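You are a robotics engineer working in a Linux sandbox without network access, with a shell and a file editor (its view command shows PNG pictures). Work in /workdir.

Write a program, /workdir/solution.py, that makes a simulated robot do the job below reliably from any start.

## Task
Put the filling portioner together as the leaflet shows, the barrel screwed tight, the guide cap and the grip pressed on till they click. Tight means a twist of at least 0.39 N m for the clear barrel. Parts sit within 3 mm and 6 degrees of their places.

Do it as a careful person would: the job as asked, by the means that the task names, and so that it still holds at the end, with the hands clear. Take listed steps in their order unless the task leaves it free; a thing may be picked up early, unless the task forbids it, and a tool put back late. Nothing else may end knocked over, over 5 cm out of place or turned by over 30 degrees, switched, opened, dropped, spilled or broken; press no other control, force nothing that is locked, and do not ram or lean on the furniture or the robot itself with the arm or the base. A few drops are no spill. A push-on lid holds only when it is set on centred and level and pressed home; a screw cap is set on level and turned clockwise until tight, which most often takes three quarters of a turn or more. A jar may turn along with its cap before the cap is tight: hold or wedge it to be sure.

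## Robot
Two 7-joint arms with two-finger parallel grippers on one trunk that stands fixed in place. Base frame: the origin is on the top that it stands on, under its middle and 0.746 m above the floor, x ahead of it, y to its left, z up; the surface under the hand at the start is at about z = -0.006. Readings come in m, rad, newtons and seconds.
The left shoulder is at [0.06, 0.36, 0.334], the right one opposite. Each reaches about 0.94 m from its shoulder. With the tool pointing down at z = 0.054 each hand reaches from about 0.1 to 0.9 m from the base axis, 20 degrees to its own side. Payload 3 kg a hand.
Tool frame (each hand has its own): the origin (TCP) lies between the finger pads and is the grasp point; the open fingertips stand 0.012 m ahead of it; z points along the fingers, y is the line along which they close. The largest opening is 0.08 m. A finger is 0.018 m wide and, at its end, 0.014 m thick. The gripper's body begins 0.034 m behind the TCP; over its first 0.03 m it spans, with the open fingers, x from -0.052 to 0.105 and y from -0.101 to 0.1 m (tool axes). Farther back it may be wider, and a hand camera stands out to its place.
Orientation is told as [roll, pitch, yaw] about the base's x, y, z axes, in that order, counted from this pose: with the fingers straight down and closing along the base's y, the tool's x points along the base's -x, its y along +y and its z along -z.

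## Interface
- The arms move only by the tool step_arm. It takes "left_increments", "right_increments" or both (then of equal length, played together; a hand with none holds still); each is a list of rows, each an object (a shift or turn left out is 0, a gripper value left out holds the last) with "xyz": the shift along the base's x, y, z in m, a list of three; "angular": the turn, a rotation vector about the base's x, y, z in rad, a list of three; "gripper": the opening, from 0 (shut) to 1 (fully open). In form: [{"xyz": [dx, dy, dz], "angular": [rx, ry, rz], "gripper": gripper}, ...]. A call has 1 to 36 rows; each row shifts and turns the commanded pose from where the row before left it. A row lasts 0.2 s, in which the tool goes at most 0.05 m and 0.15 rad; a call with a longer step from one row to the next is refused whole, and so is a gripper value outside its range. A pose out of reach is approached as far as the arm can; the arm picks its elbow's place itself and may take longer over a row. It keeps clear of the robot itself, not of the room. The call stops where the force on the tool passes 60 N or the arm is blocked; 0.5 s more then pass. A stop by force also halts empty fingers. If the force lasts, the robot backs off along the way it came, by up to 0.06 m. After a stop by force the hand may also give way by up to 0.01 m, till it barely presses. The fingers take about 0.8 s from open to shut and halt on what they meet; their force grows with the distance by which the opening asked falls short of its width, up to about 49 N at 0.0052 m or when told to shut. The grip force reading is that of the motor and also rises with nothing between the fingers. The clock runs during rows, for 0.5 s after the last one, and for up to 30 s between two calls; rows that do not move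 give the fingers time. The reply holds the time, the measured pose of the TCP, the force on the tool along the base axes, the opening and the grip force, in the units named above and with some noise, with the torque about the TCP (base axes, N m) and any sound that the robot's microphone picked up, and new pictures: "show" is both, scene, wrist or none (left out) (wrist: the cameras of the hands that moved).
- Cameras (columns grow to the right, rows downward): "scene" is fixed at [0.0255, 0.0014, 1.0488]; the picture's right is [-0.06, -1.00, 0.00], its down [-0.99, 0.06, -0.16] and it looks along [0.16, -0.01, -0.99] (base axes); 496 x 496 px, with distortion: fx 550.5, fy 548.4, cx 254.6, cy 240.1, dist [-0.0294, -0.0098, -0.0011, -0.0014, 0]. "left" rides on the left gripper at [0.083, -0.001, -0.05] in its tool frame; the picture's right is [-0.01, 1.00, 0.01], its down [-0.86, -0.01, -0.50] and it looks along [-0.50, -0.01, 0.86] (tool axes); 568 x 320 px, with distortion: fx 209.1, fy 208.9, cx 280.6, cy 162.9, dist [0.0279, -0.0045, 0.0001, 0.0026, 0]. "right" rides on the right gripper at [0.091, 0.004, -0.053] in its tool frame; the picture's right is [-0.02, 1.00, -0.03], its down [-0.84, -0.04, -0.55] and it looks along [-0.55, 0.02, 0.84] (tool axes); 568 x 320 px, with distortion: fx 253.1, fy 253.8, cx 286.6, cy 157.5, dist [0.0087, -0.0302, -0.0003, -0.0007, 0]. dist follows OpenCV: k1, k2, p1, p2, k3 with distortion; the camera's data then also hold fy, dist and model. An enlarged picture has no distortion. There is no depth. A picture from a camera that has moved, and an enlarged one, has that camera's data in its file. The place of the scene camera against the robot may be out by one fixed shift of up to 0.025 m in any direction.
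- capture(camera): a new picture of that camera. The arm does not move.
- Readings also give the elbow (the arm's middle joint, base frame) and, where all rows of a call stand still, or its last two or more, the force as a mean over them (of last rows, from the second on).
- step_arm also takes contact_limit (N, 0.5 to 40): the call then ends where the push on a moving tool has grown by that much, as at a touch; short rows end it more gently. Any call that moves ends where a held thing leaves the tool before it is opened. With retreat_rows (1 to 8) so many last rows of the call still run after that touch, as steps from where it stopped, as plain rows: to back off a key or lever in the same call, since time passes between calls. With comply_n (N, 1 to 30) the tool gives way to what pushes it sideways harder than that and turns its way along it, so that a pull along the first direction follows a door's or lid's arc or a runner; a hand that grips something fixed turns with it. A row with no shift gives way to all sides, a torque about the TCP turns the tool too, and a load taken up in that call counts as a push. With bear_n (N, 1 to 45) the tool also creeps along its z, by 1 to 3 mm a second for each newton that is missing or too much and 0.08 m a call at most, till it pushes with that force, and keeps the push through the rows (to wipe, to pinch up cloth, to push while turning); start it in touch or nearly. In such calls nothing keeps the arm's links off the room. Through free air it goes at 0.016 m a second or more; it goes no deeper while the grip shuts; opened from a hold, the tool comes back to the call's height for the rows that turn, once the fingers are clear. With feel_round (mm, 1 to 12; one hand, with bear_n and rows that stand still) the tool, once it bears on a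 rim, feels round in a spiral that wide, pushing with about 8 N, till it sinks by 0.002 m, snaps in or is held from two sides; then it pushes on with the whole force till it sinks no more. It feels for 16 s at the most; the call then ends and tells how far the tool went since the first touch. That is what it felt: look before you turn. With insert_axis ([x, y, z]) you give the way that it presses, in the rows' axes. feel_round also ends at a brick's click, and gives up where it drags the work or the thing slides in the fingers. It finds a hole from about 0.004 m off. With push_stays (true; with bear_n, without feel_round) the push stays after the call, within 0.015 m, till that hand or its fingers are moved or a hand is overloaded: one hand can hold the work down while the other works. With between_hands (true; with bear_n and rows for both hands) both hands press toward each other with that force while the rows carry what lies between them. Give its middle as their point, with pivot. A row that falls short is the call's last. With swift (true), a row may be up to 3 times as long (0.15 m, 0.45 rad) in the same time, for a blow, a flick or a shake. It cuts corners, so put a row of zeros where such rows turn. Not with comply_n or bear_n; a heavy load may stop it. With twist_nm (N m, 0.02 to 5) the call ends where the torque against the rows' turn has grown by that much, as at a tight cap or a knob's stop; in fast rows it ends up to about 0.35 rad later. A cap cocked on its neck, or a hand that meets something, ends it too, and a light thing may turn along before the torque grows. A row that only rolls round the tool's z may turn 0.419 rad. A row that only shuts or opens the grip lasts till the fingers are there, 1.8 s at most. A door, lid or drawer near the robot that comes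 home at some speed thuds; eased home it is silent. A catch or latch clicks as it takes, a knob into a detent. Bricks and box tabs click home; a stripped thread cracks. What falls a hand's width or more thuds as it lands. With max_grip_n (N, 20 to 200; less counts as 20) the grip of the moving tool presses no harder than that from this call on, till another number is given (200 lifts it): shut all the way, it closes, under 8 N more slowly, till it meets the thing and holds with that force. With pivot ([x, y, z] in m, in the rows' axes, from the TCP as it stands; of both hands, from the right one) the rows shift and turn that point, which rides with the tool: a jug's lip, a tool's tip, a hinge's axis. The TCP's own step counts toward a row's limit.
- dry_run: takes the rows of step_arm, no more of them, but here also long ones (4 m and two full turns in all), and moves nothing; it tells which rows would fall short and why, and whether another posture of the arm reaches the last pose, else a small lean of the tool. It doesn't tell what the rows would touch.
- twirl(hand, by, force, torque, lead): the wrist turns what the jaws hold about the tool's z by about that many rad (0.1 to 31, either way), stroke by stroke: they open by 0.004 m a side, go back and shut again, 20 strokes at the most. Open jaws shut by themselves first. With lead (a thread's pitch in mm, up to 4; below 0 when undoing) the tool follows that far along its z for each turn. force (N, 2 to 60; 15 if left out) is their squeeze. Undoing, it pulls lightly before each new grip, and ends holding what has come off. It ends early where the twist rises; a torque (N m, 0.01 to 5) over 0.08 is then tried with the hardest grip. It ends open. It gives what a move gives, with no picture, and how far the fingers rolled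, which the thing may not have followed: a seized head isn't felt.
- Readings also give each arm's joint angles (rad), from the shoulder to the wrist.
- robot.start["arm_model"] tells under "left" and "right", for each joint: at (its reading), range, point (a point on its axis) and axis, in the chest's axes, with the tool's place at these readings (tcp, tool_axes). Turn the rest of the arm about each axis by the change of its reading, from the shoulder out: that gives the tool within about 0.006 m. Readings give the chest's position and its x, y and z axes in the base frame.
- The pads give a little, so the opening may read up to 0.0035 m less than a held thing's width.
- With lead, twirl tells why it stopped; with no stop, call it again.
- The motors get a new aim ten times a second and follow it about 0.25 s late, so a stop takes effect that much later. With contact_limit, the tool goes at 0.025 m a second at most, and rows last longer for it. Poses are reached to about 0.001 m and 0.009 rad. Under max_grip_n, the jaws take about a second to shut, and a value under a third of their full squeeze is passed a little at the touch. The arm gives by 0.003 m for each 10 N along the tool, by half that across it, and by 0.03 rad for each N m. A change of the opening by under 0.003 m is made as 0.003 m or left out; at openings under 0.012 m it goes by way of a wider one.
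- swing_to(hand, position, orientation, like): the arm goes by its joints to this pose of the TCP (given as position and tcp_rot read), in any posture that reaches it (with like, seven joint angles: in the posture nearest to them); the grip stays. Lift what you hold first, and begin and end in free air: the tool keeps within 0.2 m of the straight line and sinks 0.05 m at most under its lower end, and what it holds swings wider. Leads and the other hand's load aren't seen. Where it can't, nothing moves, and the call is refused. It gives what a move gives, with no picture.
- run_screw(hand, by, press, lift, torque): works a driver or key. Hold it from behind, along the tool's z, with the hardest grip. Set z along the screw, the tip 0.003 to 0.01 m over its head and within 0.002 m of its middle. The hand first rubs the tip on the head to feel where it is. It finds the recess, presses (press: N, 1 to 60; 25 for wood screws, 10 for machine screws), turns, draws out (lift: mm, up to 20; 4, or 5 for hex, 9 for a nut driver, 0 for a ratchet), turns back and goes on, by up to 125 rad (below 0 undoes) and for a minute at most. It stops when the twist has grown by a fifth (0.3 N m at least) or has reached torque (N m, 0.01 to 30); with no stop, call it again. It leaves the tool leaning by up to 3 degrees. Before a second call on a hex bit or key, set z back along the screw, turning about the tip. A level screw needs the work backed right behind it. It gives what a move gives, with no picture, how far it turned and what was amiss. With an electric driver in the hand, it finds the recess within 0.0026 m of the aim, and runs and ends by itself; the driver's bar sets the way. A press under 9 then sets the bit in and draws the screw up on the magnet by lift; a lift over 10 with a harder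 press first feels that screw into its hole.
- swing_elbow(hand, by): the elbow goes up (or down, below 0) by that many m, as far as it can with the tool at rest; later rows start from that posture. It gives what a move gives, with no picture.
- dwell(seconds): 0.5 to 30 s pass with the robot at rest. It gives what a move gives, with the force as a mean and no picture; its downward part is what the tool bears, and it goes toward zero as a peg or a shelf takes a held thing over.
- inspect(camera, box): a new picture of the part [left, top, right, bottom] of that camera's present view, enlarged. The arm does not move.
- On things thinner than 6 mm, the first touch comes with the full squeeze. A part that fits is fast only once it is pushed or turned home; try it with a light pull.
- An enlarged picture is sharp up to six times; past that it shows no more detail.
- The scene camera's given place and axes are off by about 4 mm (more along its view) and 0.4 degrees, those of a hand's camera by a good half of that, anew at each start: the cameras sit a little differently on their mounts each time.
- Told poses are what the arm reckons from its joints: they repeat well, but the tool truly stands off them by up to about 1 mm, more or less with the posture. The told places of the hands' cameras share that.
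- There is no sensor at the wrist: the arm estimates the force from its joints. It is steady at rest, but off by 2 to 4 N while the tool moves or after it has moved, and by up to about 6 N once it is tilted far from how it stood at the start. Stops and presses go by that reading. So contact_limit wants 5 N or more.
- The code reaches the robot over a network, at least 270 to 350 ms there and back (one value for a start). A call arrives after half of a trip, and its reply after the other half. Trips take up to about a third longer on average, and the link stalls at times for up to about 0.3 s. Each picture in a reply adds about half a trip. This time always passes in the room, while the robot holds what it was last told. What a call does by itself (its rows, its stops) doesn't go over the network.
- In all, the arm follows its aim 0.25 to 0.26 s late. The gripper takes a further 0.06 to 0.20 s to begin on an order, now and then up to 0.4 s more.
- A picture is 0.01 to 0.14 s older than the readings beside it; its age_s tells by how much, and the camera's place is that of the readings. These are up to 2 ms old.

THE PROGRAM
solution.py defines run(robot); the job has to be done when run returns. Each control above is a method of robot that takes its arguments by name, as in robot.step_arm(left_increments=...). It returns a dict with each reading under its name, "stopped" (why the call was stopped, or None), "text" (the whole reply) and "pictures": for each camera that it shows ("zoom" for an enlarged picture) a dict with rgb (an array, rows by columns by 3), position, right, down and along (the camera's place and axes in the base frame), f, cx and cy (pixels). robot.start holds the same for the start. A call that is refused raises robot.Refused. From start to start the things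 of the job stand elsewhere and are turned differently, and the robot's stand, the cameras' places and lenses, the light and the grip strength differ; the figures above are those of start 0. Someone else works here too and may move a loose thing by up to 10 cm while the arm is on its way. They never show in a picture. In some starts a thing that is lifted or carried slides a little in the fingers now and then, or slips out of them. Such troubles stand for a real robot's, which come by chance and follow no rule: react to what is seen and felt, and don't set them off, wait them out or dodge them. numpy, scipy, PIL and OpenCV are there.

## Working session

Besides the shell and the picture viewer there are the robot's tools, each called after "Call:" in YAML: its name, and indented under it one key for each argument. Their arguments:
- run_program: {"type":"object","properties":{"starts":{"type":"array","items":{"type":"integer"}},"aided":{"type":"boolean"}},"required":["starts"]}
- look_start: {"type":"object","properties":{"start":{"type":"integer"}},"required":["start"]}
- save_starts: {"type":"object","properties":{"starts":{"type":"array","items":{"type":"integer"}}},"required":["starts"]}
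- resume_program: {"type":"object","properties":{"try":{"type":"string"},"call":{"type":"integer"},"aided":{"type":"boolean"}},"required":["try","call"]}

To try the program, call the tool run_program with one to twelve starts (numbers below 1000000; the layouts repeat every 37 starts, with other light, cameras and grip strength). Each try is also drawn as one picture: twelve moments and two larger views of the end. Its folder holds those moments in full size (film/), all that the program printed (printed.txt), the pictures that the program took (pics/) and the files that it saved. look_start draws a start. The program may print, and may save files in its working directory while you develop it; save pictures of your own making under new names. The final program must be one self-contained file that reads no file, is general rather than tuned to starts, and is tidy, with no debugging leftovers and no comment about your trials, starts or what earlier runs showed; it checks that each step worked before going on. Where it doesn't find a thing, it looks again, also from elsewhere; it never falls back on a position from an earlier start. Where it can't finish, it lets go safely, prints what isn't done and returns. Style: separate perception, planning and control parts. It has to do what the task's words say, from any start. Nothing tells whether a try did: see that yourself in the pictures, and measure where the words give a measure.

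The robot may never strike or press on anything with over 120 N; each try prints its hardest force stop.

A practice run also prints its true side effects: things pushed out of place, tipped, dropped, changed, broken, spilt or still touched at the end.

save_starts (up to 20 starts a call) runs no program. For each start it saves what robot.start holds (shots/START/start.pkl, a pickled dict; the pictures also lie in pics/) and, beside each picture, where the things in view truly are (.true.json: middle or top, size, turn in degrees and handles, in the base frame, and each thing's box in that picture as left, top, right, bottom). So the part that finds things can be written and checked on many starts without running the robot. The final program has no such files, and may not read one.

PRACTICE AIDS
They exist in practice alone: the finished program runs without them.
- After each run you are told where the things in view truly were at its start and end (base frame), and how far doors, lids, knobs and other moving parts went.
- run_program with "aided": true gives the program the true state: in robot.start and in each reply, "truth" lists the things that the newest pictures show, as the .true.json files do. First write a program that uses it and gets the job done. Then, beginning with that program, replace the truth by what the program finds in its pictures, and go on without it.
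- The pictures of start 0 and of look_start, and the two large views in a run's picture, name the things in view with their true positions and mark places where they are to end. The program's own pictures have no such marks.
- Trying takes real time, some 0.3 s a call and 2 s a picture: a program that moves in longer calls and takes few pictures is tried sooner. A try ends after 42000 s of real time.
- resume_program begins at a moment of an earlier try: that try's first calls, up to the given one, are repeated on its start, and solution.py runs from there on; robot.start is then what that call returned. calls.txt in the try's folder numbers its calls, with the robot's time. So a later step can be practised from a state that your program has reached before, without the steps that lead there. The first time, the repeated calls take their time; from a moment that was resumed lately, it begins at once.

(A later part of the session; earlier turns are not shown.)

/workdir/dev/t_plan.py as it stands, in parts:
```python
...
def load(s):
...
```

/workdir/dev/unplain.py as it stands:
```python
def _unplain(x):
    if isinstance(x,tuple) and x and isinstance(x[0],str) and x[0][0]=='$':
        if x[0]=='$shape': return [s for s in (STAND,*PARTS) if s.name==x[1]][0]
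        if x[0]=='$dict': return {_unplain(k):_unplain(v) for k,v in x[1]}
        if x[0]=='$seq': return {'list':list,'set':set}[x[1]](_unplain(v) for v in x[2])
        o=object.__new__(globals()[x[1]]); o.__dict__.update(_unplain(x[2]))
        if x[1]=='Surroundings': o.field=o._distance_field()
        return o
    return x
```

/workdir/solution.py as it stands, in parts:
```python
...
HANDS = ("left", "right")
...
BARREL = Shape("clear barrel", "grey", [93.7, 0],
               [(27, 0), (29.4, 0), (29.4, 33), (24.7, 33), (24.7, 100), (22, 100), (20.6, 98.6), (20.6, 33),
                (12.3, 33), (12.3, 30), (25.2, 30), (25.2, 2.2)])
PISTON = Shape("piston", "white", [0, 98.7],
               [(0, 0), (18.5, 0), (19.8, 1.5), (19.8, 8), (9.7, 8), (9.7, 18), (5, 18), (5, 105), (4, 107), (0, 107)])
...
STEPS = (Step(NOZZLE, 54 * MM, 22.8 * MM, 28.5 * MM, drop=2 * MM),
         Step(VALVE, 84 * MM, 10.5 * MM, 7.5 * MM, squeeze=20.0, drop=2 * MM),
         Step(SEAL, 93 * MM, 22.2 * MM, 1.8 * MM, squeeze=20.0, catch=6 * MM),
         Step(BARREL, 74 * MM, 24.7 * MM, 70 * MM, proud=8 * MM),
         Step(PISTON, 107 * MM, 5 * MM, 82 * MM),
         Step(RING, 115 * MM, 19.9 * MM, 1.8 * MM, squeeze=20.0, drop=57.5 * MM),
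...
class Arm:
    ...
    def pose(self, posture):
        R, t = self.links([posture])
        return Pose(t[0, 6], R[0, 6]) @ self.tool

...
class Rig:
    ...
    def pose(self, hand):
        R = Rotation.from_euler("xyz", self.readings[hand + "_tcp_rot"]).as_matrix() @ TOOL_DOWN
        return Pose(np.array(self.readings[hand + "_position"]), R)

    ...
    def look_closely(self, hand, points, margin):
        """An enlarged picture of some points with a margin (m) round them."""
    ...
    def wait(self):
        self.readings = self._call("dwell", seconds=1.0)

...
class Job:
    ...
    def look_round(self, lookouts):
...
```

View /workdir/runs/050_start2007/film.png

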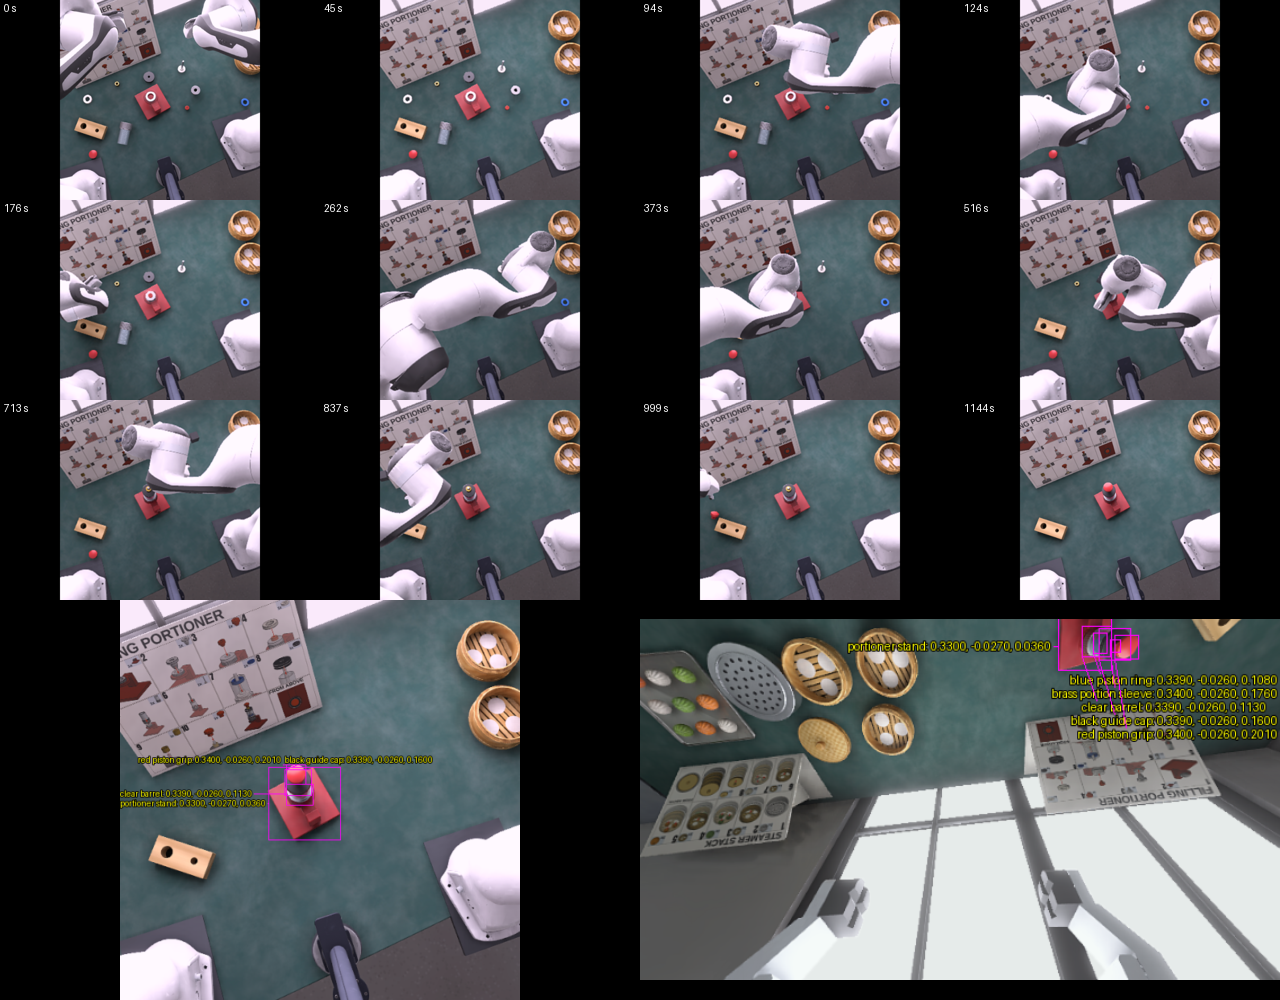

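```bash
cd /workdir && cat runs/050_start*/calls.txt | awk '{$1="";$2="";$3="";print}' | sort | uniq -c | sort -rn | head; ls runs/050_start2000/pics | head -8; ls runs/050_start2000/pics | tail -3; cat $(ls runs/050_start2000/pics/*.json | tail -1) | head -c 600; echo; cat dev/build.py; cat dev/tail.py; cat dev/t_end.py
```

```text
   2499    step_arm
   1185    swing_to
   1079    inspect
    376    capture
     15    dwell
000_left.json
000_left.png
000_right.json
000_right.png
000_scene.json
000_scene.png
008_zoom.json
008_zoom.png
469_zoom.png
481_zoom.json
481_zoom.png
{"position": [0.3524, 0.069, 0.4089], "right": [-0.8183, -0.5679, -0.0879], "down": [-0.5167, 0.6601, 0.5452], "along": [-0.2516, 0.4916, -0.8338], "f": 921.5, "cx": 229.6, "cy": 287.3, "age_s": 0.087}
# usage: build.py [-r RUN CALL] [-e file]
import sys,glob
a=sys.argv[1:]; s=''.join(open(f).read() for f in sorted(glob.glob('/workdir/src/*.py')))
s+='\nRESUME=%r\nEXPERIMENT=None\n'%((a[a.index('-r')+1],int(a[a.index('-r')+2])) if '-r' in a else None,)
s+=open('/workdir/dev/tail.py').read()
if '-e' in a: s+=open(a[a.index('-e')+1]).read()
compile(s,'s','exec'); open('/workdir/solution.py','w').write(s)

import pickle, time, traceback, os
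from PIL import Image
np.set_printoptions(precision=2,suppress=True,linewidth=220)
_L=open('log.txt','w'); _N=[0,0]; _T={}
def _overlay(view,bodies,screens):
    im=np.ascontiguousarray(view.rgb).copy()
    for b,(pts,n,w) in zip(bodies,visible_edges(view,bodies,screens)):
        for (u,v),ww in zip(view.project(b.outward(pts)),w): cv2.circle(im,(int(round(u)),int(round(v))),1,(255,255,0) if ww==1 else (0,255,255),-1)
    return im
def _plain(x):
    if isinstance(x,Shape): return ('$shape',x.name)
    if isinstance(x,(Pose,Body,View,Station,World,Surroundings,Arm,Fit,Step)): return ('$obj',type(x).__name__,_plain({k:v for k,v in x.__dict__.items() if k!='field'}))
    if isinstance(x,dict): return ('$dict',[(_plain(k),_plain(v)) for k,v in x.items()])
    if isinstance(x,(list,set)): return ('$seq',type(x).__name__,[_plain(v) for v in x])
    return x
exec(open('/workdir/dev/unplain.py').read())
def LOG(*a): print('  #',*a,file=_L,flush=True)
def _logfit(n,fit,views,found,screens):
    v=views[-1]; name='m%03d_%s'%(_N[0],n.replace(' ','_'))
    Image.fromarray(_overlay(v,found,screens)).save(name+'.jpg',quality=90)
    pickle.dump(_plain([v,found,list(screens),dict(_T)]),open(name+'.pkl','wb'))
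    if n.startswith('seat') and _T.get('last',{}).get('k')==(_N[0],fit.support): return
    _T['last']={'k':(_N[0],fit.support)}; b=found[-1]; t=_T.get(b.shape.name)
    LOG('measure',n,fit.values[:4]*1000,'tilt %.0f'%np.degrees(angle_between(b.axis,UP)),'sup %.2f scale %.4f'%(fit.support,b.scale),'bottom %.1f'%(b.bottom*1000),'ERR',(b.middle-t['centre'])*1000 if t else '',t.get('tilt') if t else '')
def _after(owner,name,note):
    f=owner[name] if isinstance(owner,dict) else getattr(owner,name)
    def g(*a,**k):
        r=f(*a,**k); note(r,*a,**k); return r
    g.__name__=name
    owner.__setitem__(name,g) if isinstance(owner,dict) else setattr(owner,name,g)
import sys
def _who():
    n=[f.name for f in traceback.extract_stack()]
    return 'seat' if 'check_seat' in n else 'stack' if 'measure_stack' in n else 'guess' if 'identify' in n else 'loose'
_after(globals(),'locate',lambda r,bodies,views,reach,lift,growth,load=None,screens=(),sway=0:_who()=='guess' or _logfit(_who()+' '+bodies[-1].shape.name,r[1],views,r[0],[*screens]+([load.moved(views[-1].tool)] if load else [])))
_after(globals(),'locate_load',lambda r,load,v:_logfit('held '+load.shape.name,r[1],[v],[r[0].moved(v.tool)],[]))
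_after(globals(),'camera_offset',lambda r,views:LOG('calib',r.values*1000,'sup %.2f'%r.support))
_after(Rig,'twist',lambda r,*a:LOG('TWIST',_N[0],r))
_after(Job,'lower',lambda r,*a:LOG('LOWER %.1f'%(r*1000)))
def _survey(r,w,O):
    LOG('SURVEY',len(O),*['%s %.2f t%.0f e%.0f;'%(b.shape.name.split()[-1],likeness(b,O),np.degrees(angle_between(b.axis,UP)),1000*np.linalg.norm(b.middle-_T[b.shape.name]['centre']) if b.shape.name in _T else -1) for b in w.bodies])
_after(World,'take_in',_survey)
def _init(s,*a):
    Exception.__init__(s,*a); LOG('TROUBLE',_N[0],*a,[f.name for f in traceback.extract_stack()][-5:-1]); print('T',_N[0],*a)
Trouble.__init__=_init
def MARK(job):
    if _N[1]==_N[0]: return
    _N[1]=_N[0]; LOG('MARK',_N[0],[b.shape.name for b in job.world.stack[-1:]],'level %.1f scale %.4f cpu %.0f'%(job.world.level*1000,job.world.scale,time.process_time()))
    for b in job.world.stack[-1:]:
        for n in {b.shape.name,'portioner stand'}:
            if n in _T: LOG('TRUTH',n,[v for k,v in _T[n].items() if k not in('name','box','size')])
    rig={k:v for k,v in job.rig.__dict__.items() if k not in('robot','readings')}
    pickle.dump(_plain([rig,{k:v for k,v in job.__dict__.items() if k not in('rig','planner')},{k:v for k,v in job.rig.readings.items() if k!='pictures'}]),open('state%d.pkl'%_N[0],'wb'))
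class Spy:
    def __init__(s,robot): s.r=robot; s.start=robot.start; s.Refused=robot.Refused; s.note(robot.start)
    def note(s,r):
        for t in r.get('truth') or []:
            o=_T.get(t['name'])
            if o and 'basket' not in t['name'] and abs(o['centre'][2]-t['centre'][2])<.03 and np.linalg.norm(np.subtract(o['centre'],t['centre'])[:2])>.004 and t['centre'][2]<.07: LOG('MOVED',t['name'],o['centre'],t['centre'],t.get('tilt'))
            _T[t['name']]=t
    def __getattr__(s,name):
        def call(**k):
            h=k.get('hand') or k.get('camera') or ('left' if 'left_increments' in k else 'right')
            try: r=getattr(s.r,name)(**k)
            except s.r.Refused as e:
                print(_N[0],name,h,'REFUSED',str(e)[:90],file=_L,flush=True); raise
            _N[0]+=1; s.note(r)
            if name=='capture': pickle.dump({**r['pictures'][h],'truth':dict(_T)},open('c%03d_%s.pkl'%(_N[0],h),'wb'))
            if h+'_position' in r:
                ex=[l[:150] for l in r['text'].split('\n') if l and not l.startswith(('left_','right_','chest','t:','head pan','hardest press','stops so far','stopped')) and 'joints allow' not in l]
                o={a:b for a,b in k.items() if a not in('hand','position','orientation','like','left_increments','right_increments')}
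                if name=='swing_to': o='dq %.2f'%abs(np.array(r[h+'_joint angles'])-k['like']).max()
                print(_N[0],name[:5],h[0],r['t'],o or '',np.array(r[h+'_position'])*1000,np.array(r[h+'_tcp_rot']),'F',r[h+'_ft_force'],'T',r[h+'_torque'][2],'gap %.1f'%(r[h+'_finger_gap']*1000),r[h+'_gripper_force'],'q',np.round(r[h+'_joint angles'],1),*ex,(r['stopped'] or '')[:130],file=_L,flush=True)
            return r
        return call
_run=run; _do=Job.do
def _p(job,step):
    job.task=2*STEPS.index(step); MARK(job); return _do(job,step)
Job.do=_p
_after(Job,'fetch',lambda r,job,step:MARK(job))
def WORK(job):
    for s in STEPS[job.task//2:]: job.do(s)
def run(robot):
    spy=Spy(robot)
    try:
        if RESUME:
            rig,rest,readings=_unplain(pickle.load(open('/workdir/runs/%s/state%d.pkl'%RESUME,'rb'))); _N[0]=RESUME[1]
            job=Job.__new__(Job); job.rig=Rig.__new__(Rig); job.rig.__dict__.update(rig,robot=spy,readings=readings); job.__dict__.update(rest); job.planner=Planner(job.rig.arms)
            (EXPERIMENT or WORK)(job)
        elif EXPERIMENT: EXPERIMENT(Job(spy))
        else: _run(spy)
        LOG('END cpu %.0f'%time.process_time())
    except Exception as e:
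        LOG(traceback.format_exc()); print('EXC',repr(e))
_after(Job,'survey',lambda r,job:MARK(job))
_after(globals(),'identify',lambda r,body,views,*a:[_logfit('ident%d '%k+body.shape.name,Fit(np.zeros(4),r[1],0),[v],[r[0]],[]) for k,v in enumerate(views)])
def _plan(r,P,w,step,body,stops=2):
    if stops==2 and r: LOG('PLAN',step.shape.name,'tilt %.0f'%np.degrees(body.tilt),r.pick.hand,'lean %.2f -> %.2f'%tuple(np.arctan2(s.poses[0].R[2,0],-s.poses[0].R[2,2]) for s in(r.pick,r.place)),'seated' if r.seated else 'to tilt %.0f'%np.degrees(r.target.tilt),'cost %.1f'%r.cost)
_after(Planner,'next_transfer',_plan)
exec(open('/workdir/dev/lib.py').read()); exec(open('/workdir/dev/unplain.py').read())
import re
for r in sorted(glob.glob('/workdir/runs/%s*'%sys.argv[1])):
    f=max(glob.glob(r+'/m*.pkl'),key=lambda f:int(re.search(r'/m(\d+)_',f)[1])); T=_unplain(pickle.load(open(f,'rb')))[3]
    st=T['portioner stand']; sc=json.load(open('/workdir/data/scales.json'))[str(int(r.split('start')[1])%37)]; sc=sc if np.isscalar(sc) else sc[0]
    z0=st['centre'][2]-.042*sc; c=np.array(T['clear barrel']['centre']); o=[]
    for s in STEPS:
        t=T[s.shape.name]; o.append('%s %+.1f/%d'%(s.shape.name.split()[-1][:3],1000*(t['centre'][2]-z0-sc*(s.seat+s.shape.height/2)),t['tilt']))
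    L=open(r+'/log.txt').read()
    print(r[14:],*o,'snaps',L.count('snap'),'thud',L.count('thud'),'T',*re.findall(r'TWIST \d+ (\S+)',L)[-4:],*re.findall('END (.*)',L))
```

```bash
cd /workdir && cat src/60_rig.py; cat dev/x_brk.py
```

```text
# ======================================================================================
# Control
# ======================================================================================

class Trouble(Exception):
    """A step that didn't work out."""


class Refusal(Trouble):
    """A call that the robot didn't take."""


class Rig:
    """The robot's controls and its latest readings."""

    GIVE = 0.3 * MM

    def __init__(self, robot):
        self.robot, self.readings, self.snaps = robot, robot.start, 0
        start = robot.start
        chest = Pose(np.array(start["chest position"]), np.array(start["chest axes"]).T)
        self.arms, self.lenses, self.mounts, self.aims = {}, {}, {}, {}
        self.camera_offsets = {hand: np.zeros(3) for hand in HANDS}
        for hand in HANDS:
            model = start["arm_model"][hand]
            self.arms[hand] = Arm(model, chest)
            self.aims[hand] = self.arms[hand].pose(model["at"])
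            self.lenses[hand] = View.of(start["pictures"][hand])
            self.mounts[hand] = self.aims[hand].inverse() @ self.lenses[hand].camera

    def pose(self, hand):
        R = Rotation.from_euler("xyz", self.readings[hand + "_tcp_rot"]).as_matrix() @ TOOL_DOWN
        return Pose(np.array(self.readings[hand + "_position"]), R)

    def posture(self, hand):
        return np.array(self.readings[hand + "_joint angles"])

    def gap(self, hand):
        return self.readings[hand + "_finger_gap"]

    def squeeze(self, hand):
        return self.readings[hand + "_gripper_force"]

    def force(self, hand):
        return np.array(self.readings[hand + "_ft_force"])

    def push(self, hand):
        """The force with which the tool presses down."""
        return self.force(hand)[2]

    def twist(self, hand):
        """The torque that resists a clockwise turn of the tool."""
        return self.readings[hand + "_torque"][2]

    def _call(self, control, **arguments):
        """Uses one of the robot's controls and counts the clicks that are heard."""
        try:
            reply = getattr(self.robot, control)(**arguments)
        except self.robot.Refused as refused:
            raise Refusal(f"{control} was refused: {refused}") from refused
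        self.snaps += sum(line.startswith("heard") and "snap" in line for line in reply["text"].splitlines())
        return reply

    def _view(self, hand, picture):
        view = View.of(picture)
        tool = view.camera @ self.mounts[hand].inverse()
        return replace(view, camera=view.camera.shifted(tool.R @ self.camera_offsets[hand]), tool=tool, gap=self.gap(hand))

    def look(self, hand):
        return self._view(hand, self._call("capture", camera=hand)["pictures"][hand])

    def look_closely(self, hand, points, margin):
        """An enlarged picture of some points with a margin (m) round them."""
        view = replace(self.lenses[hand], camera=self.pose(hand) @ self.mounts[hand])
        size = np.array(view.rgb.shape[1::-1])
        border = margin * view.f / np.linalg.norm(points - view.camera.p, axis=1).min()
        pixels = view.project(points).clip(0, size)
        half = np.minimum(np.maximum(np.ptp(pixels, 0) / 2 + border, 24), size / 2)
        middle = np.clip((pixels.min(0) + pixels.max(0)) / 2, half, size - half)
        box = [int(round(edge)) for edge in (*(middle - half), *(middle + half))]
        return self._view(hand, self._call("inspect", camera=hand, box=box)["pictures"]["zoom"])

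    def _rows(self, hand, rows, **options):
        self.readings = self._call("step_arm", **{hand + "_increments": rows}, **options)

    def move(self, hand, pose, stride=0.025, swivel=0.12, **options):
        """Goes straight to a pose. True if the tool got there without a stop."""
        shift = pose.p - self.aims[hand].p
        rotation = Rotation.from_matrix(pose.R @ self.aims[hand].R.T).as_rotvec()
        count = int(np.clip(np.ceil(max(np.linalg.norm(shift) / stride, np.linalg.norm(rotation) / swivel)), 1, 36))
        self._rows(hand, [{"xyz": (shift / count).tolist(), "angular": (rotation / count).tolist()}] * count, **options)
        reached = self.pose(hand)
        there = np.linalg.norm(reached.p - pose.p) < 2 * MM and np.trace(reached.R.T @ pose.R) > 2.999
        if self.readings["stopped"] or "out of reach" in self.readings["text"]:
            self.aims[hand] = reached
            return there and not self.readings["stopped"]
        if "bear_n" in options:
            self.aims[hand] = pose.shifted((reached.p[2] - pose.p[2] - self.GIVE * self.push(hand)) * UP)
            return True
        self.aims[hand] = pose if there or self.push(hand) > 8 else reached
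        return there

    def ease(self, hand):
        """Takes the push off the tool and leaves its twist."""
        self.move(hand, self.aims[hand].shifted(self.GIVE * self.push(hand) * UP), stride=3 * MM)

    def wait(self):
        self.readings = self._call("dwell", seconds=1.0)

    def set_gap(self, hand, gap, squeeze=200.0):
        self._rows(hand, [{"gripper": float(np.clip(gap / 0.08, 0, 1))}], max_grip_n=squeeze)

    def swing(self, hand, start, end):
        """Goes along the straight way in joint space, in pieces that swing_to takes as they are."""
        arm = self.arms[hand]
        track = np.array([arm.pose(posture).p for posture in np.linspace(start, end, 9)])
        plain = (np.linalg.norm(track - np.linspace(track[0], track[-1], 9), axis=1).max() < 0.15
                 and track[:, 2].min() > min(track[0, 2], track[-1, 2]) - 0.03)
        if plain and self._swing_to(hand, end):
            return
        if abs(end - start).max() > 0.25:
            self.swing(hand, start, (start + end) / 2)
            self.swing(hand, (start + end) / 2, end)
        elif not self.move(hand, arm.pose(end)):
            raise Trouble(f"the {hand} arm can't go on its way")

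    def _swing_to(self, hand, posture):
        pose = self.arms[hand].pose(posture)
        angles = Rotation.from_matrix(pose.R @ TOOL_DOWN).as_euler("xyz")
        try:
            self.readings = self._call("swing_to", hand=hand, position=pose.p.tolist(), orientation=angles.tolist(),
                                       like=posture.tolist())
        except Refusal:
            return False
        self.aims[hand] = self.pose(hand) if self.readings["stopped"] else pose
        if self.readings["stopped"]:
            raise Trouble(f"the {hand} arm stopped on its way")
        return True

def EXPERIMENT(job):
    rig,world=job.rig,job.world; step=STEPS[3]
    job.reach_round(step); hand=job.hand; job.grab(step,200)
    def turned(by): return Pose(rig.aims[hand].p, turn(-by * UP) @ rig.aims[hand].R)
    def s():
        rig.robot.capture(camera='scene')
        return '%.0f/%d/%d/%.2f'%(np.degrees(rig.readings[hand+'_tcp_rot'][2]),_T['clear barrel']['yaw'],_T['portioner stand']['yaw'],rig.twist(hand))
    o=[s()]
    for a in [0.02]*4+[-0.02]*14+[0.02]*18:
        rig.move(hand,turned(a),swivel=0.01,bear_n=35); o.append(s())
    print(*o)
```

```bash
cd /workdir && cp solution.py /tmp/final_v1.py && cat > dev/inspector.py <<'E'

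import pickle, json, types
def run(robot):
    T={}
    class Spy:
        Refused=robot.Refused
        start=pickle.load(open('/workdir/shots/0/start.pkl','rb'))
        def __getattr__(s,name):
            def call(**k):
                r=getattr(robot,name)(**k)
                for t in r.get('truth') or []: T[t['name']]=t
                return r
            return call
    job=Job(Spy()); rig=job.rig; rig.wait()
    for h in HANDS: rig.aims[h]=rig.pose(h); rig.camera_offsets[h]+=1e-9
    rig.robot.capture(camera='scene')
    c=np.array(T['red piston grip']['centre'])
    for _ in job.look_round(job.LOOKOUTS):
        rig.look_closely(job.hand,np.array([c+[0,0,.02],c*[1,1,0]+[0,0,.04]]),.03)
        if all(s.shape.name in T for s in STEPS): break
    st=T['portioner stand']; b=T['clear barrel']; sc=max(T['piston']['size'])/PISTON.height if 'piston' in T else max(b['size'])/BARREL.height
    z0=st['centre'][2]-.042*sc; a=np.radians(st['yaw']); neck=np.array(st['centre'][:2])-.010*sc*np.array([-np.sin(a),np.cos(a)])
    o=[]
    for s in STEPS:
        t=T.get(s.shape.name)
        o.append(s.shape.name.split()[0]+(' z%+.1f r%.1f t%d'%(1000*(t['centre'][2]-z0-sc*(s.seat+s.shape.height/2)),1000*np.linalg.norm(t['centre'][:2]-neck),t.get('tilt',0)) if t else ' unseen'))
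    print('; '.join(o))
E
cat /tmp/final_v1.py dev/inspector.py > solution.py; for d in runs/050_start*; do echo $d $(tail -1 $d/calls.txt); done
```

```text
runs/050_start2000 431 862.7 s swing_to
runs/050_start2001 406 720.4 s swing_to
runs/050_start2002 355 684.5 s swing_to
runs/050_start2003 396 783.9 s swing_to
runs/050_start2004 367 723.7 s swing_to
runs/050_start2005 366 705.9 s swing_to
runs/050_start2006 423 817.8 s swing_to
runs/050_start2007 523 1144.1 s swing_to
runs/050_start2008 507 1019.3 s swing_to
runs/050_start2009 495 995.7 s swing_to
runs/050_start2010 401 820.0 s swing_to
runs/050_start2011 484 983.8 s swing_to
```

Call:
resume_program:
  try: "050_start2009"
  call: 495
  aided: true

```text
start 2009: the program ran to its end; ended at 1005 s after 6 calls; force stops 0; side effects: none; picture: runs/051_start2009/film.png
truly, at the start (base frame, m): portioner stand middle [0.179, -0.179, 0.036], turned 99.0 degrees; steel nozzle middle [0.3, 0.1, 0.015], turned -51.0 degrees; red valve middle [0.472, 0.174, 0.005], turned -82.0 degrees; white seal ring middle [0.448, 0.258, 0.001], turned -114.0 degrees; piston middle [0.267, 0.025, 0.047], turned -121.0 degrees; blue piston ring middle [0.389, -0.015, 0.001], turned 21.0 degrees; brass portion sleeve middle [0.366, -0.109, 0.005], turned -60.0 degrees; clear barrel middle [0.267, 0.364, 0.023], turned 167.0 degrees; black guide cap middle [0.404, -0.186, 0.004], turned 68.0 degrees; red piston grip middle [0.334, -0.226, 0.011], turned -7.0 degrees; portioner leaflet middle [0.628, -0.005, 0.126], turned -94.0 degrees; small bamboo basket middle [0.282, -0.521, 0.021], turned -22.0 degrees; drying block middle [0.294, 0.207, 0.012], turned -94.0 degrees; small bamboo basket middle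 [0.443, -0.733, 0.021], turned -72.0 degrees
truly, at the end (base frame, m): portioner stand middle [0.18, -0.18, 0.036], turned 99.0 degrees; clear barrel middle [0.189, -0.178, 0.113], turned 94.0 degrees; black guide cap middle [0.189, -0.178, 0.16], turned 56.0 degrees; red piston grip middle [0.189, -0.179, 0.201], turned -5.0 degrees; drying block middle [0.294, 0.207, 0.012], turned -94.0 degrees
steel z+0.3 r1.6 t0; red z-0.1 r0.6 t0; white z-0.6 r2.0 t0; clear z-0.4 r0.6 t0; piston z-0.9 r0.6 t0; blue z-1.2 r0.6 t0; black z-0.6 r0.6 t0; brass z-0.6 r0.6 t0; red z-1.1 r0.6 t0
```

Call:
resume_program:
  try: "050_start2000"
  call: 431
  aided: true

```text
start 2000: the program ran to its end; ended at 870 s after 5 calls; force stops 0; side effects: none; picture: runs/052_start2000/film.png
truly, at the start (base frame, m): portioner stand middle [0.318, 0.143, 0.037], turned -77.0 degrees; steel nozzle middle [0.348, -0.15, 0.013], turned -61.0 degrees; red valve middle [0.347, 0.28, 0.002], turned 52.0 degrees; white seal ring middle [0.314, 0.511, -0.002], turned 28.0 degrees; piston middle [0.336, -0.024, 0.049], turned -111.0 degrees; blue piston ring middle [0.437, -0.214, -0.002], turned -137.0 degrees; brass portion sleeve middle [0.244, -0.195, 0.002], turned -168.0 degrees; clear barrel middle [0.442, 0.196, 0.023], turned -79.0 degrees; black guide cap middle [0.265, -0.058, 0.001], turned -120.0 degrees; red piston grip middle [0.212, 0.23, 0.01], turned 106.0 degrees; portioner leaflet middle [0.629, 0.145, 0.119], turned -88.0 degrees; drying block middle [0.283, 0.339, 0.011], turned -97.0 degrees; small bamboo basket middle [0.278, -0.44, 0.017], turned 3.0 degrees
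truly, at the end (base frame, m): portioner stand middle [0.318, 0.143, 0.037], turned -77.0 degrees; piston middle [0.309, 0.141, 0.163], turned -107.0 degrees; blue piston ring middle [0.309, 0.141, 0.119], turned -88.0 degrees; brass portion sleeve middle [0.309, 0.141, 0.196], turned -88.0 degrees; clear barrel middle [0.308, 0.141, 0.124], turned 103.0 degrees; black guide cap middle [0.308, 0.141, 0.178], turned -118.0 degrees; red piston grip middle [0.309, 0.141, 0.224], turned 6.0 degrees; drying block middle [0.283, 0.339, 0.011], turned -97.0 degrees
steel z+0.4 r0.6 t0; red z-0.3 r0.6 t0; white z-0.4 r1.4 t0; clear z-0.4 r0.6 t0; piston z-0.3 r1.4 t0; blue z-0.6 r1.4 t0; black z+0.4 r0.6 t0; brass z+0.3 r1.4 t180; red z-0.5 r1.4 t0
```

Call:
resume_program:
  try: "050_start2001"
  call: 406
  aided: true

```text
start 2001: the program ran to its end; ended at 731 s after 6 calls; force stops 1, the hardest at 60 N; side effects: none; picture: runs/053_start2001/film.png
truly, at the start (base frame, m): portioner stand middle [0.137, -0.034, 0.036], turned -171.0 degrees; steel nozzle middle [0.462, -0.235, 0.012], turned -155.0 degrees; red valve middle [0.425, -0.082, 0.001], turned 120.0 degrees; white seal ring middle [0.373, -0.033, -0.004], turned -110.0 degrees; piston middle [0.285, -0.017, 0.048], turned 174.0 degrees; blue piston ring middle [0.232, -0.256, -0.004], turned 61.0 degrees; brass portion sleeve middle [0.328, 0.184, 0.001], turned -164.0 degrees; clear barrel middle [0.344, 0.288, 0.021], turned -94.0 degrees; black guide cap middle [0.319, -0.11, 0.0], turned 134.0 degrees; red piston grip middle [0.143, 0.164, 0.008], turned -38.0 degrees; portioner leaflet middle [0.561, 0.047, 0.133], turned -89.0 degrees
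truly, at the end (base frame, m): portioner stand middle [0.137, -0.034, 0.036], turned -171.0 degrees; piston middle [0.135, -0.024, 0.162], turned 174.0 degrees; blue piston ring middle [0.135, -0.024, 0.119], turned 30.0 degrees; brass portion sleeve middle [0.135, -0.023, 0.196], turned 135.0 degrees; clear barrel middle [0.136, -0.023, 0.124], turned 142.0 degrees; black guide cap middle [0.136, -0.023, 0.177], turned 110.0 degrees; red piston grip middle [0.135, -0.024, 0.224], turned -29.0 degrees; drying block middle [0.222, 0.281, 0.025], turned -80.0 degrees
steel z+0.4 r0.6 t0; red z-0.3 r1.6 t0; white z+0.6 r1.6 t0; clear z+0.6 r0.8 t0; piston z-0.3 r0.6 t0; blue z+0.4 r0.6 t0; black z+0.4 r0.8 t0; brass z+1.3 r0.6 t0; red z+0.5 r0.6 t0
```

Call:
resume_program:
  try: "050_start2002"
  call: 355
  aided: true

```text
start 2002: the program ran to its end; ended at 694 s after 6 calls; force stops 0; side effects: none; picture: runs/054_start2002/film.png
truly, at the start (base frame, m): portioner stand middle [0.345, -0.077, 0.041], turned 96.0 degrees; steel nozzle middle [0.292, -0.264, 0.019], turned -122.0 degrees; red valve middle [0.335, 0.155, 0.009], turned -154.0 degrees; white seal ring middle [0.393, 0.482, 0.004], turned 159.0 degrees; piston middle [0.446, -0.188, 0.052], turned -80.0 degrees; blue piston ring middle [0.083, 0.076, 0.004], turned -112.0 degrees; brass portion sleeve middle [0.465, -0.282, 0.009], turned -76.0 degrees; clear barrel middle [0.282, 0.423, 0.027], turned -14.0 degrees; black guide cap middle [0.233, 0.158, 0.008], turned -78.0 degrees; red piston grip middle [0.37, 0.326, 0.016], turned -90.0 degrees; portioner leaflet middle [0.592, 0.105, 0.138], turned -84.0 degrees; small bamboo basket middle [0.322, -0.448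, 0.024], turned -37.0 degrees; small bamboo basket middle [0.489, -0.606, 0.024], turned -44.0 degrees; drying block middle [0.283, 0.265, 0.017], turned -45.0 degrees; small bamboo basket middle [0.356, -0.685, 0.024], turned -84.0 degrees
truly, at the end (base frame, m): portioner stand middle [0.344, -0.08, 0.041], turned 97.0 degrees; piston middle [0.354, -0.079, 0.157], turned -95.0 degrees; blue piston ring middle [0.354, -0.079, 0.117], turned 174.0 degrees; brass portion sleeve middle [0.354, -0.079, 0.188], turned -16.0 degrees; clear barrel middle [0.354, -0.079, 0.122], turned -45.0 degrees; black guide cap middle [0.354, -0.079, 0.171], turned -93.0 degrees; red piston grip middle [0.354, -0.079, 0.214], turned 109.0 degrees; drying block middle [0.283, 0.265, 0.017], turned -45.0 degrees
steel z-0.2 r0.3 t0; red z-0.5 r1.2 t0; white z-0.2 r0.3 t0; clear z-0.2 r0.3 t0; piston z-1.4 r0.3 t0; blue z-0.8 r0.3 t0; black z-0.8 r0.3 t0; brass z-0.6 r0.3 t0; red z-1.4 r0.3 t0
```

Call:
resume_program:
  try: "050_start2003"
  call: 396
  aided: true

```text
start 2003: the program ran to its end; ended at 791 s after 6 calls; force stops 0; side effects: none; picture: runs/055_start2003/film.png
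truly, at the start (base frame, m): portioner stand middle [0.211, 0.011, 0.04], turned 89.0 degrees; steel nozzle middle [0.334, 0.394, 0.017], turned -30.0 degrees; red valve middle [0.195, -0.257, 0.006], turned -79.0 degrees; white seal ring middle [0.413, -0.094, 0.001], turned 55.0 degrees; piston middle [0.281, -0.177, 0.051], turned 61.0 degrees; blue piston ring middle [0.118, -0.143, 0.001], turned 3.0 degrees; brass portion sleeve middle [0.174, 0.194, 0.006], turned 134.0 degrees; clear barrel middle [0.436, 0.206, 0.025], turned 2.0 degrees; black guide cap middle [0.205, -0.169, 0.005], turned 100.0 degrees; red piston grip middle [0.388, -0.196, 0.013], turned -63.0 degrees; portioner leaflet middle [0.607, 0.029, 0.123], turned -91.0 degrees; small bamboo basket middle [0.499, -0.621, 0.023], turned -63.0 degrees; small bamboo basket middle [0.22, -0.489, 0.023], turned -30.0 degrees
truly, at the end (base frame, m): portioner stand middle [0.211, 0.01, 0.04], turned 89.0 degrees; piston middle [0.222, 0.01, 0.16], turned 92.0 degrees; blue piston ring middle [0.222, 0.01, 0.118], turned -70.0 degrees; brass portion sleeve middle [0.222, 0.01, 0.191], turned 75.0 degrees; clear barrel middle [0.221, 0.01, 0.123], turned 114.0 degrees; black guide cap middle [0.221, 0.01, 0.174], turned 94.0 degrees; red piston grip middle [0.222, 0.01, 0.219], turned -88.0 degrees; drying block middle [0.281, 0.263, 0.029], turned -104.0 degrees
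steel z-0.1 r1.4 t0; red z+0.0 r1.4 t0; white z-0.8 r1.4 t0; clear z-0.5 r0.3 t0; piston z-0.7 r0.8 t0; blue z-0.9 r0.8 t0; black z-0.5 r0.3 t0; brass z-0.8 r0.8 t0; red z-0.3 r0.8 t0
```

Call:
resume_program:
  try: "050_start2004"
  call: 367
  aided: true

```text
start 2004: the program ran to its end; ended at 733 s after 6 calls; force stops 2, the hardest at 60 N; side effects: none; picture: runs/056_start2004/film.png
truly, at the start (base frame, m): portioner stand middle [0.332, 0.499, 0.034], turned -76.0 degrees; steel nozzle middle [0.46, 0.455, 0.012], turned 57.0 degrees; red valve middle [0.457, 0.385, 0.002], turned 107.0 degrees; white seal ring middle [0.523, 0.953, -0.002], turned -131.0 degrees; piston middle [0.492, 0.349, 0.045], turned -114.0 degrees; blue piston ring middle [0.103, 0.484, -0.002], turned 140.0 degrees; brass portion sleeve middle [0.29, 0.213, 0.002], turned 154.0 degrees; clear barrel middle [0.47, 0.557, 0.02], turned 82.0 degrees; black guide cap middle [0.379, 0.287, 0.001], turned -87.0 degrees; red piston grip middle [0.196, 0.605, 0.009], turned -77.0 degrees; portioner leaflet middle [0.647, 0.467, 0.128], turned -95.0 degrees; small bamboo basket middle [0.23, -0.058, 0.017], turned -93.0 degrees; small bamboo basket middle [0.485, -0.207, 0.017], turned -40.0 degrees; drying block middle [0.353, 0.739, 0.01], turned -100.0 degrees; small bamboo basket middle [0.313, -0.258, 0.017], turned -67.0 degrees
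truly, at the end (base frame, m): portioner stand middle [0.326, 0.498, 0.034], turned -81.0 degrees; piston middle [0.317, 0.497, 0.147], turned 95.0 degrees; blue piston ring middle [0.317, 0.497, 0.108], turned 82.0 degrees; brass portion sleeve middle [0.317, 0.497, 0.178], turned -138.0 degrees; clear barrel middle [0.317, 0.497, 0.112], turned -104.0 degrees; black guide cap middle [0.317, 0.497, 0.161], turned -42.0 degrees; red piston grip middle [0.317, 0.497, 0.203], turned -114.0 degrees
steel z-0.3 r0.7 t0; red z-0.1 r0.7 t0; white z-0.7 r0.7 t0; clear z-0.9 r0.7 t0; piston z-1.1 r0.7 t0; blue z-0.6 r0.7 t0; black z-0.1 r0.7 t0; brass z+0.6 r0.7 t3; red z-0.4 r0.7 t0
```

Call:
resume_program:
  try: "050_start2005"
  call: 366
  aided: true

```text
start 2005: the program ran to its end; ended at 768 s after 37 calls; force stops 0; side effects: none; picture: runs/057_start2005/film.png
truly, at the start (base frame, m): portioner stand middle [0.218, 0.143, 0.045], turned 9.0 degrees; red valve middle [0.328, -0.03, 0.009], turned -22.0 degrees; piston middle [0.264, -0.306, 0.057], turned -128.0 degrees; blue piston ring middle [0.261, -0.07, 0.004], turned 106.0 degrees; clear barrel middle [0.371, 0.416, 0.03], turned -27.0 degrees; black guide cap middle [0.434, 0.013, 0.008], turned 77.0 degrees; red piston grip middle [0.072, 0.071, 0.017], turned -113.0 degrees; portioner leaflet middle [0.58, 0.134, 0.142], turned -82.0 degrees; drying block middle [0.221, 0.315, 0.018], turned -83.0 degrees
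truly, at the end (base frame, m): portioner stand middle [0.219, 0.143, 0.045], turned 8.0 degrees; clear barrel middle [0.22, 0.132, 0.133], turned -47.0 degrees; black guide cap middle [0.22, 0.132, 0.187], turned 112.0 degrees; small bamboo basket middle [0.514, -0.509, 0.025], turned -92.0 degrees; small bamboo basket middle [0.355, -0.44, 0.025], turned -59.0 degrees
steel unseen; red z-0.8 r0.8 t0; white unseen; clear z-0.1 r0.6 t0; piston z-0.4 r0.8 t0; blue z-0.3 r0.8 t0; black z+0.1 r0.6 t0; brass z-0.1 r0.8 t0; red z-1.2 r0.8 t0
```

Call:
resume_program:
  try: "050_start2006"
  call: 423
  aided: true

```text
start 2006: the program ran to its end; ended at 824 s after 6 calls; force stops 0; side effects: none; picture: runs/058_start2006/film.png
truly, at the start (base frame, m): portioner stand middle [0.265, -0.091, 0.039], turned -83.0 degrees; steel nozzle middle [0.175, 0.256, 0.015], turned -92.0 degrees; red valve middle [0.306, 0.097, 0.004], turned -174.0 degrees; white seal ring middle [0.286, 0.369, -0.001], turned 96.0 degrees; piston middle [0.247, -0.361, 0.051], turned -155.0 degrees; blue piston ring middle [0.06, -0.514, -0.001], turned -96.0 degrees; brass portion sleeve middle [0.268, -0.28, 0.004], turned -164.0 degrees; clear barrel middle [0.336, 0.215, 0.024], turned -7.0 degrees; black guide cap middle [0.399, -0.039, 0.002], turned -100.0 degrees; portioner leaflet middle [0.589, 0.019, 0.126], turned -87.0 degrees; small bamboo basket middle [0.306, -0.635, 0.019], turned -95.0 degrees; small bamboo basket middle [0.508, -0.764, 0.019], turned -104.0 degrees
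truly, at the end (base frame, m): portioner stand middle [0.265, -0.09, 0.039], turned -84.0 degrees; piston middle [0.252, -0.091, 0.166], turned 146.0 degrees; blue piston ring middle [0.261, -0.092, 0.182], turned 86.0 degrees; brass portion sleeve middle [0.252, -0.091, 0.221], turned 102.0 degrees; clear barrel middle [0.255, -0.091, 0.126], turned 11.0 degrees; black guide cap middle [0.252, -0.092, 0.203], turned 154.0 degrees; red piston grip middle [0.254, -0.091, 0.248], turned 10.0 degrees
steel z-0.6 r0.6 t0; red z-0.3 r1.1 t0; white z-0.4 r1.1 t0; clear z-0.4 r0.6 t0; piston z+0.7 r2.4 t1; blue z+60.4 r6.7 t89; black z+23.4 r2.6 t1; brass z+23.3 r2.4 t1; red z+21.5 r0.4 t1
```

Call:
resume_program:
  try: "050_start2007"
  call: 523
  aided: true

```text
start 2007: the program ran to its end; ended at 1146 s after 6 calls; force stops 0; side effects: none; picture: runs/059_start2007/film.png
truly, at the start (base frame, m): portioner stand middle [0.328, -0.03, 0.036], turned 102.0 degrees; steel nozzle middle [0.313, -0.234, 0.015], turned 177.0 degrees; red valve middle [0.25, -0.173, 0.005], turned 143.0 degrees; white seal ring middle [0.434, 0.257, 0.001], turned 157.0 degrees; piston middle [0.441, -0.213, 0.047], turned 59.0 degrees; blue piston ring middle [0.193, -0.442, 0.001], turned 9.0 degrees; brass portion sleeve middle [0.462, 0.105, 0.005], turned 173.0 degrees; clear barrel middle [0.225, 0.131, 0.023], turned 151.0 degrees; black guide cap middle [0.449, -0.05, 0.005], turned -108.0 degrees; red piston grip middle [0.18, 0.287, 0.012], turned -65.0 degrees; portioner leaflet middle [0.628, 0.088, 0.138], turned -84.0 degrees; small bamboo basket middle [0.383, -0.55, 0.023], turned 21.0 degrees; small bamboo basket middle [0.562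, -0.59, 0.023], turned 0.0 degrees; drying block middle [0.292, 0.27, 0.013], turned -125.0 degrees
truly, at the end (base frame, m): portioner stand middle [0.33, -0.027, 0.036], turned 101.0 degrees; piston middle [0.339, -0.026, 0.147], turned 70.0 degrees; blue piston ring middle [0.339, -0.026, 0.108], turned -116.0 degrees; brass portion sleeve middle [0.339, -0.027, 0.177], turned 67.0 degrees; clear barrel middle [0.339, -0.026, 0.113], turned -138.0 degrees; black guide cap middle [0.339, -0.026, 0.161], turned -141.0 degrees; red piston grip middle [0.701, -0.368, 0.012], turned 6.0 degrees; drying block middle [0.292, 0.27, 0.013], turned -125.0 degrees
steel z+0.6 r0.8 t0; red z+0.3 r1.1 t0; white z-0.1 r1.1 t0; clear z+0.4 r0.8 t0; piston z+0.3 r0.8 t0; blue z-0.4 r0.8 t0; black z+1.6 r0.8 t0; brass z+1.7 r1.8 t0; red z-188.5 r498.4 t180
```

Call:
resume_program:
  try: "050_start2008"
  call: 507
  aided: true

```text
start 2008: the program ran to its end; ended at 1026 s after 5 calls; force stops 0; side effects: none; picture: runs/060_start2008/film.png
truly, at the start (base frame, m): portioner stand middle [0.331, 0.037, 0.037], turned -158.0 degrees; steel nozzle middle [0.365, 0.216, 0.015], turned 2.0 degrees; red valve middle [0.461, 0.201, 0.004], turned 28.0 degrees; white seal ring middle [0.126, 0.213, 0.0], turned -107.0 degrees; piston middle [0.161, -0.165, 0.048], turned 80.0 degrees; blue piston ring middle [0.123, -0.074, 0.0], turned 145.0 degrees; brass portion sleeve middle [0.143, 0.116, 0.004], turned 5.0 degrees; clear barrel middle [0.399, 0.417, 0.023], turned -110.0 degrees; black guide cap middle [0.568, -0.082, 0.003], turned -69.0 degrees; red piston grip middle [0.325, -0.134, 0.011], turned 170.0 degrees; portioner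 leaflet middle [0.612, 0.189, 0.122], turned -84.0 degrees; small bamboo basket middle [0.353, -0.403, 0.022], turned -4.0 degrees; small bamboo basket middle [0.544, -0.521, 0.022], turned -116.0 degrees
truly, at the end (base frame, m): portioner stand middle [0.33, 0.035, 0.037], turned -158.0 degrees; piston middle [0.327, 0.045, 0.153], turned 110.0 degrees; blue piston ring middle [0.327, 0.044, 0.113], turned 110.0 degrees; brass portion sleeve middle [0.327, 0.045, 0.184], turned 20.0 degrees; clear barrel middle [0.327, 0.045, 0.117], turned -173.0 degrees; black guide cap middle [0.327, 0.045, 0.167], turned -75.0 degrees; red piston grip middle [0.327, 0.045, 0.21], turned -74.0 degrees; drying block middle [0.259, 0.401, 0.012], turned -94.0 degrees
steel z+0.1 r1.0 t0; red z-0.0 r1.1 t0; white z+0.3 r1.1 t0; clear z-0.5 r1.1 t0; piston z-0.3 r1.1 t0; blue z-0.1 r0.7 t0; black z+0.5 r1.1 t0; brass z+0.8 r1.1 t0; red z+0.3 r1.1 t0
```

Call:
resume_program:
  try: "050_start2010"
  call: 401
  aided: true

```text
start 2010: the program ran to its end; ended at 830 s after 6 calls; force stops 0; side effects: none; picture: runs/061_start2010/film.png
truly, at the start (base frame, m): portioner stand middle [0.255, -0.095, 0.032], turned 91.0 degrees; steel nozzle middle [0.425, 0.286, 0.01], turned -39.0 degrees; red valve middle [0.347, -0.013, 0.0], turned -93.0 degrees; white seal ring middle [0.415, 0.114, -0.005], turned 157.0 degrees; piston middle [0.478, -0.051, 0.043], turned -112.0 degrees; blue piston ring middle [0.5, -0.364, -0.005], turned -60.0 degrees; brass portion sleeve middle [0.412, 0.046, 0.0], turned -173.0 degrees; clear barrel middle [0.16, 0.204, 0.018], turned -84.0 degrees; red piston grip middle [0.369, -0.072, 0.006], turned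 -109.0 degrees; portioner leaflet middle [0.61, -0.01, 0.12], turned -86.0 degrees; drying block middle [0.292, 0.167, 0.007], turned -67.0 degrees
truly, at the end (base frame, m): portioner stand middle [0.255, -0.095, 0.032], turned 91.0 degrees; piston middle [0.265, -0.095, 0.147], turned 154.0 degrees; blue piston ring middle [0.266, -0.095, 0.107], turned -38.0 degrees; brass portion sleeve middle [0.266, -0.095, 0.177], turned -86.0 degrees; clear barrel middle [0.265, -0.095, 0.111], turned -8.0 degrees; black guide cap middle [0.265, -0.095, 0.161], turned 164.0 degrees; red piston grip middle [0.265, -0.095, 0.203], turned -54.0 degrees
steel z+0.1 r0.3 t0; red z-0.0 r1.7 t0; white z-0.7 r1.7 t0; clear z-1.5 r0.3 t0; piston z-1.3 r0.3 t0; blue z-1.1 r1.2 t0; black z-0.5 r0.3 t0; brass z-1.2 r1.2 t0; red z-1.7 r0.3 t0
```

Call:
resume_program:
  try: "050_start2011"
  call: 484
  aided: true

```text
start 2011: the program ran to its end; ended at 993 s after 6 calls; force stops 0; side effects: none; picture: runs/062_start2011/film.png
truly, at the start (base frame, m): portioner stand middle [0.276, -0.185, 0.042], turned 3.0 degrees; steel nozzle middle [0.22, 0.269, 0.019], turned -5.0 degrees; red valve middle [0.45, 0.139, 0.008], turned -115.0 degrees; white seal ring middle [0.585, 0.319, 0.004], turned -12.0 degrees; piston middle [0.253, 0.056, 0.053], turned -169.0 degrees; blue piston ring middle [-0.046, -0.136, 0.004], turned -127.0 degrees; brass portion sleeve middle [0.253, -0.406, 0.008], turned 76.0 degrees; clear barrel middle [0.35, -0.026, 0.028], turned 131.0 degrees; black guide cap middle [0.078, -0.124, 0.007], turned -97.0 degrees; red piston grip middle [0.17, 0.022, 0.015], turned -94.0 degrees; portioner leaflet middle [0.61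, -0.06, 0.127], turned -95.0 degrees; small bamboo basket middle [0.285, -0.536, 0.025], turned 11.0 degrees; small bamboo basket middle [0.435, -0.721, 0.025], turned -113.0 degrees
truly, at the end (base frame, m): portioner stand middle [0.275, -0.183, 0.042], turned 2.0 degrees; piston middle [0.276, -0.193, 0.161], turned -138.0 degrees; blue piston ring middle [0.275, -0.193, 0.119], turned -43.0 degrees; brass portion sleeve middle [0.276, -0.193, 0.192], turned 76.0 degrees; clear barrel middle [0.276, -0.193, 0.124], turned -99.0 degrees; black guide cap middle [0.276, -0.193, 0.175], turned 1.0 degrees; red piston grip middle [0.276, -0.193, 0.219], turned -119.0 degrees; drying block middle [0.341, 0.205, 0.016], turned -51.0 degrees
steel z+0.2 r0.7 t0; red z-0.5 r1.7 t0; white z-0.3 r1.7 t0; clear z-0.8 r0.7 t0; piston z-0.6 r0.7 t0; blue z-1.2 r0.4 t0; black z-0.2 r0.7 t0; brass z-0.4 r0.7 t0; red z-0.6 r0.7 t0
```

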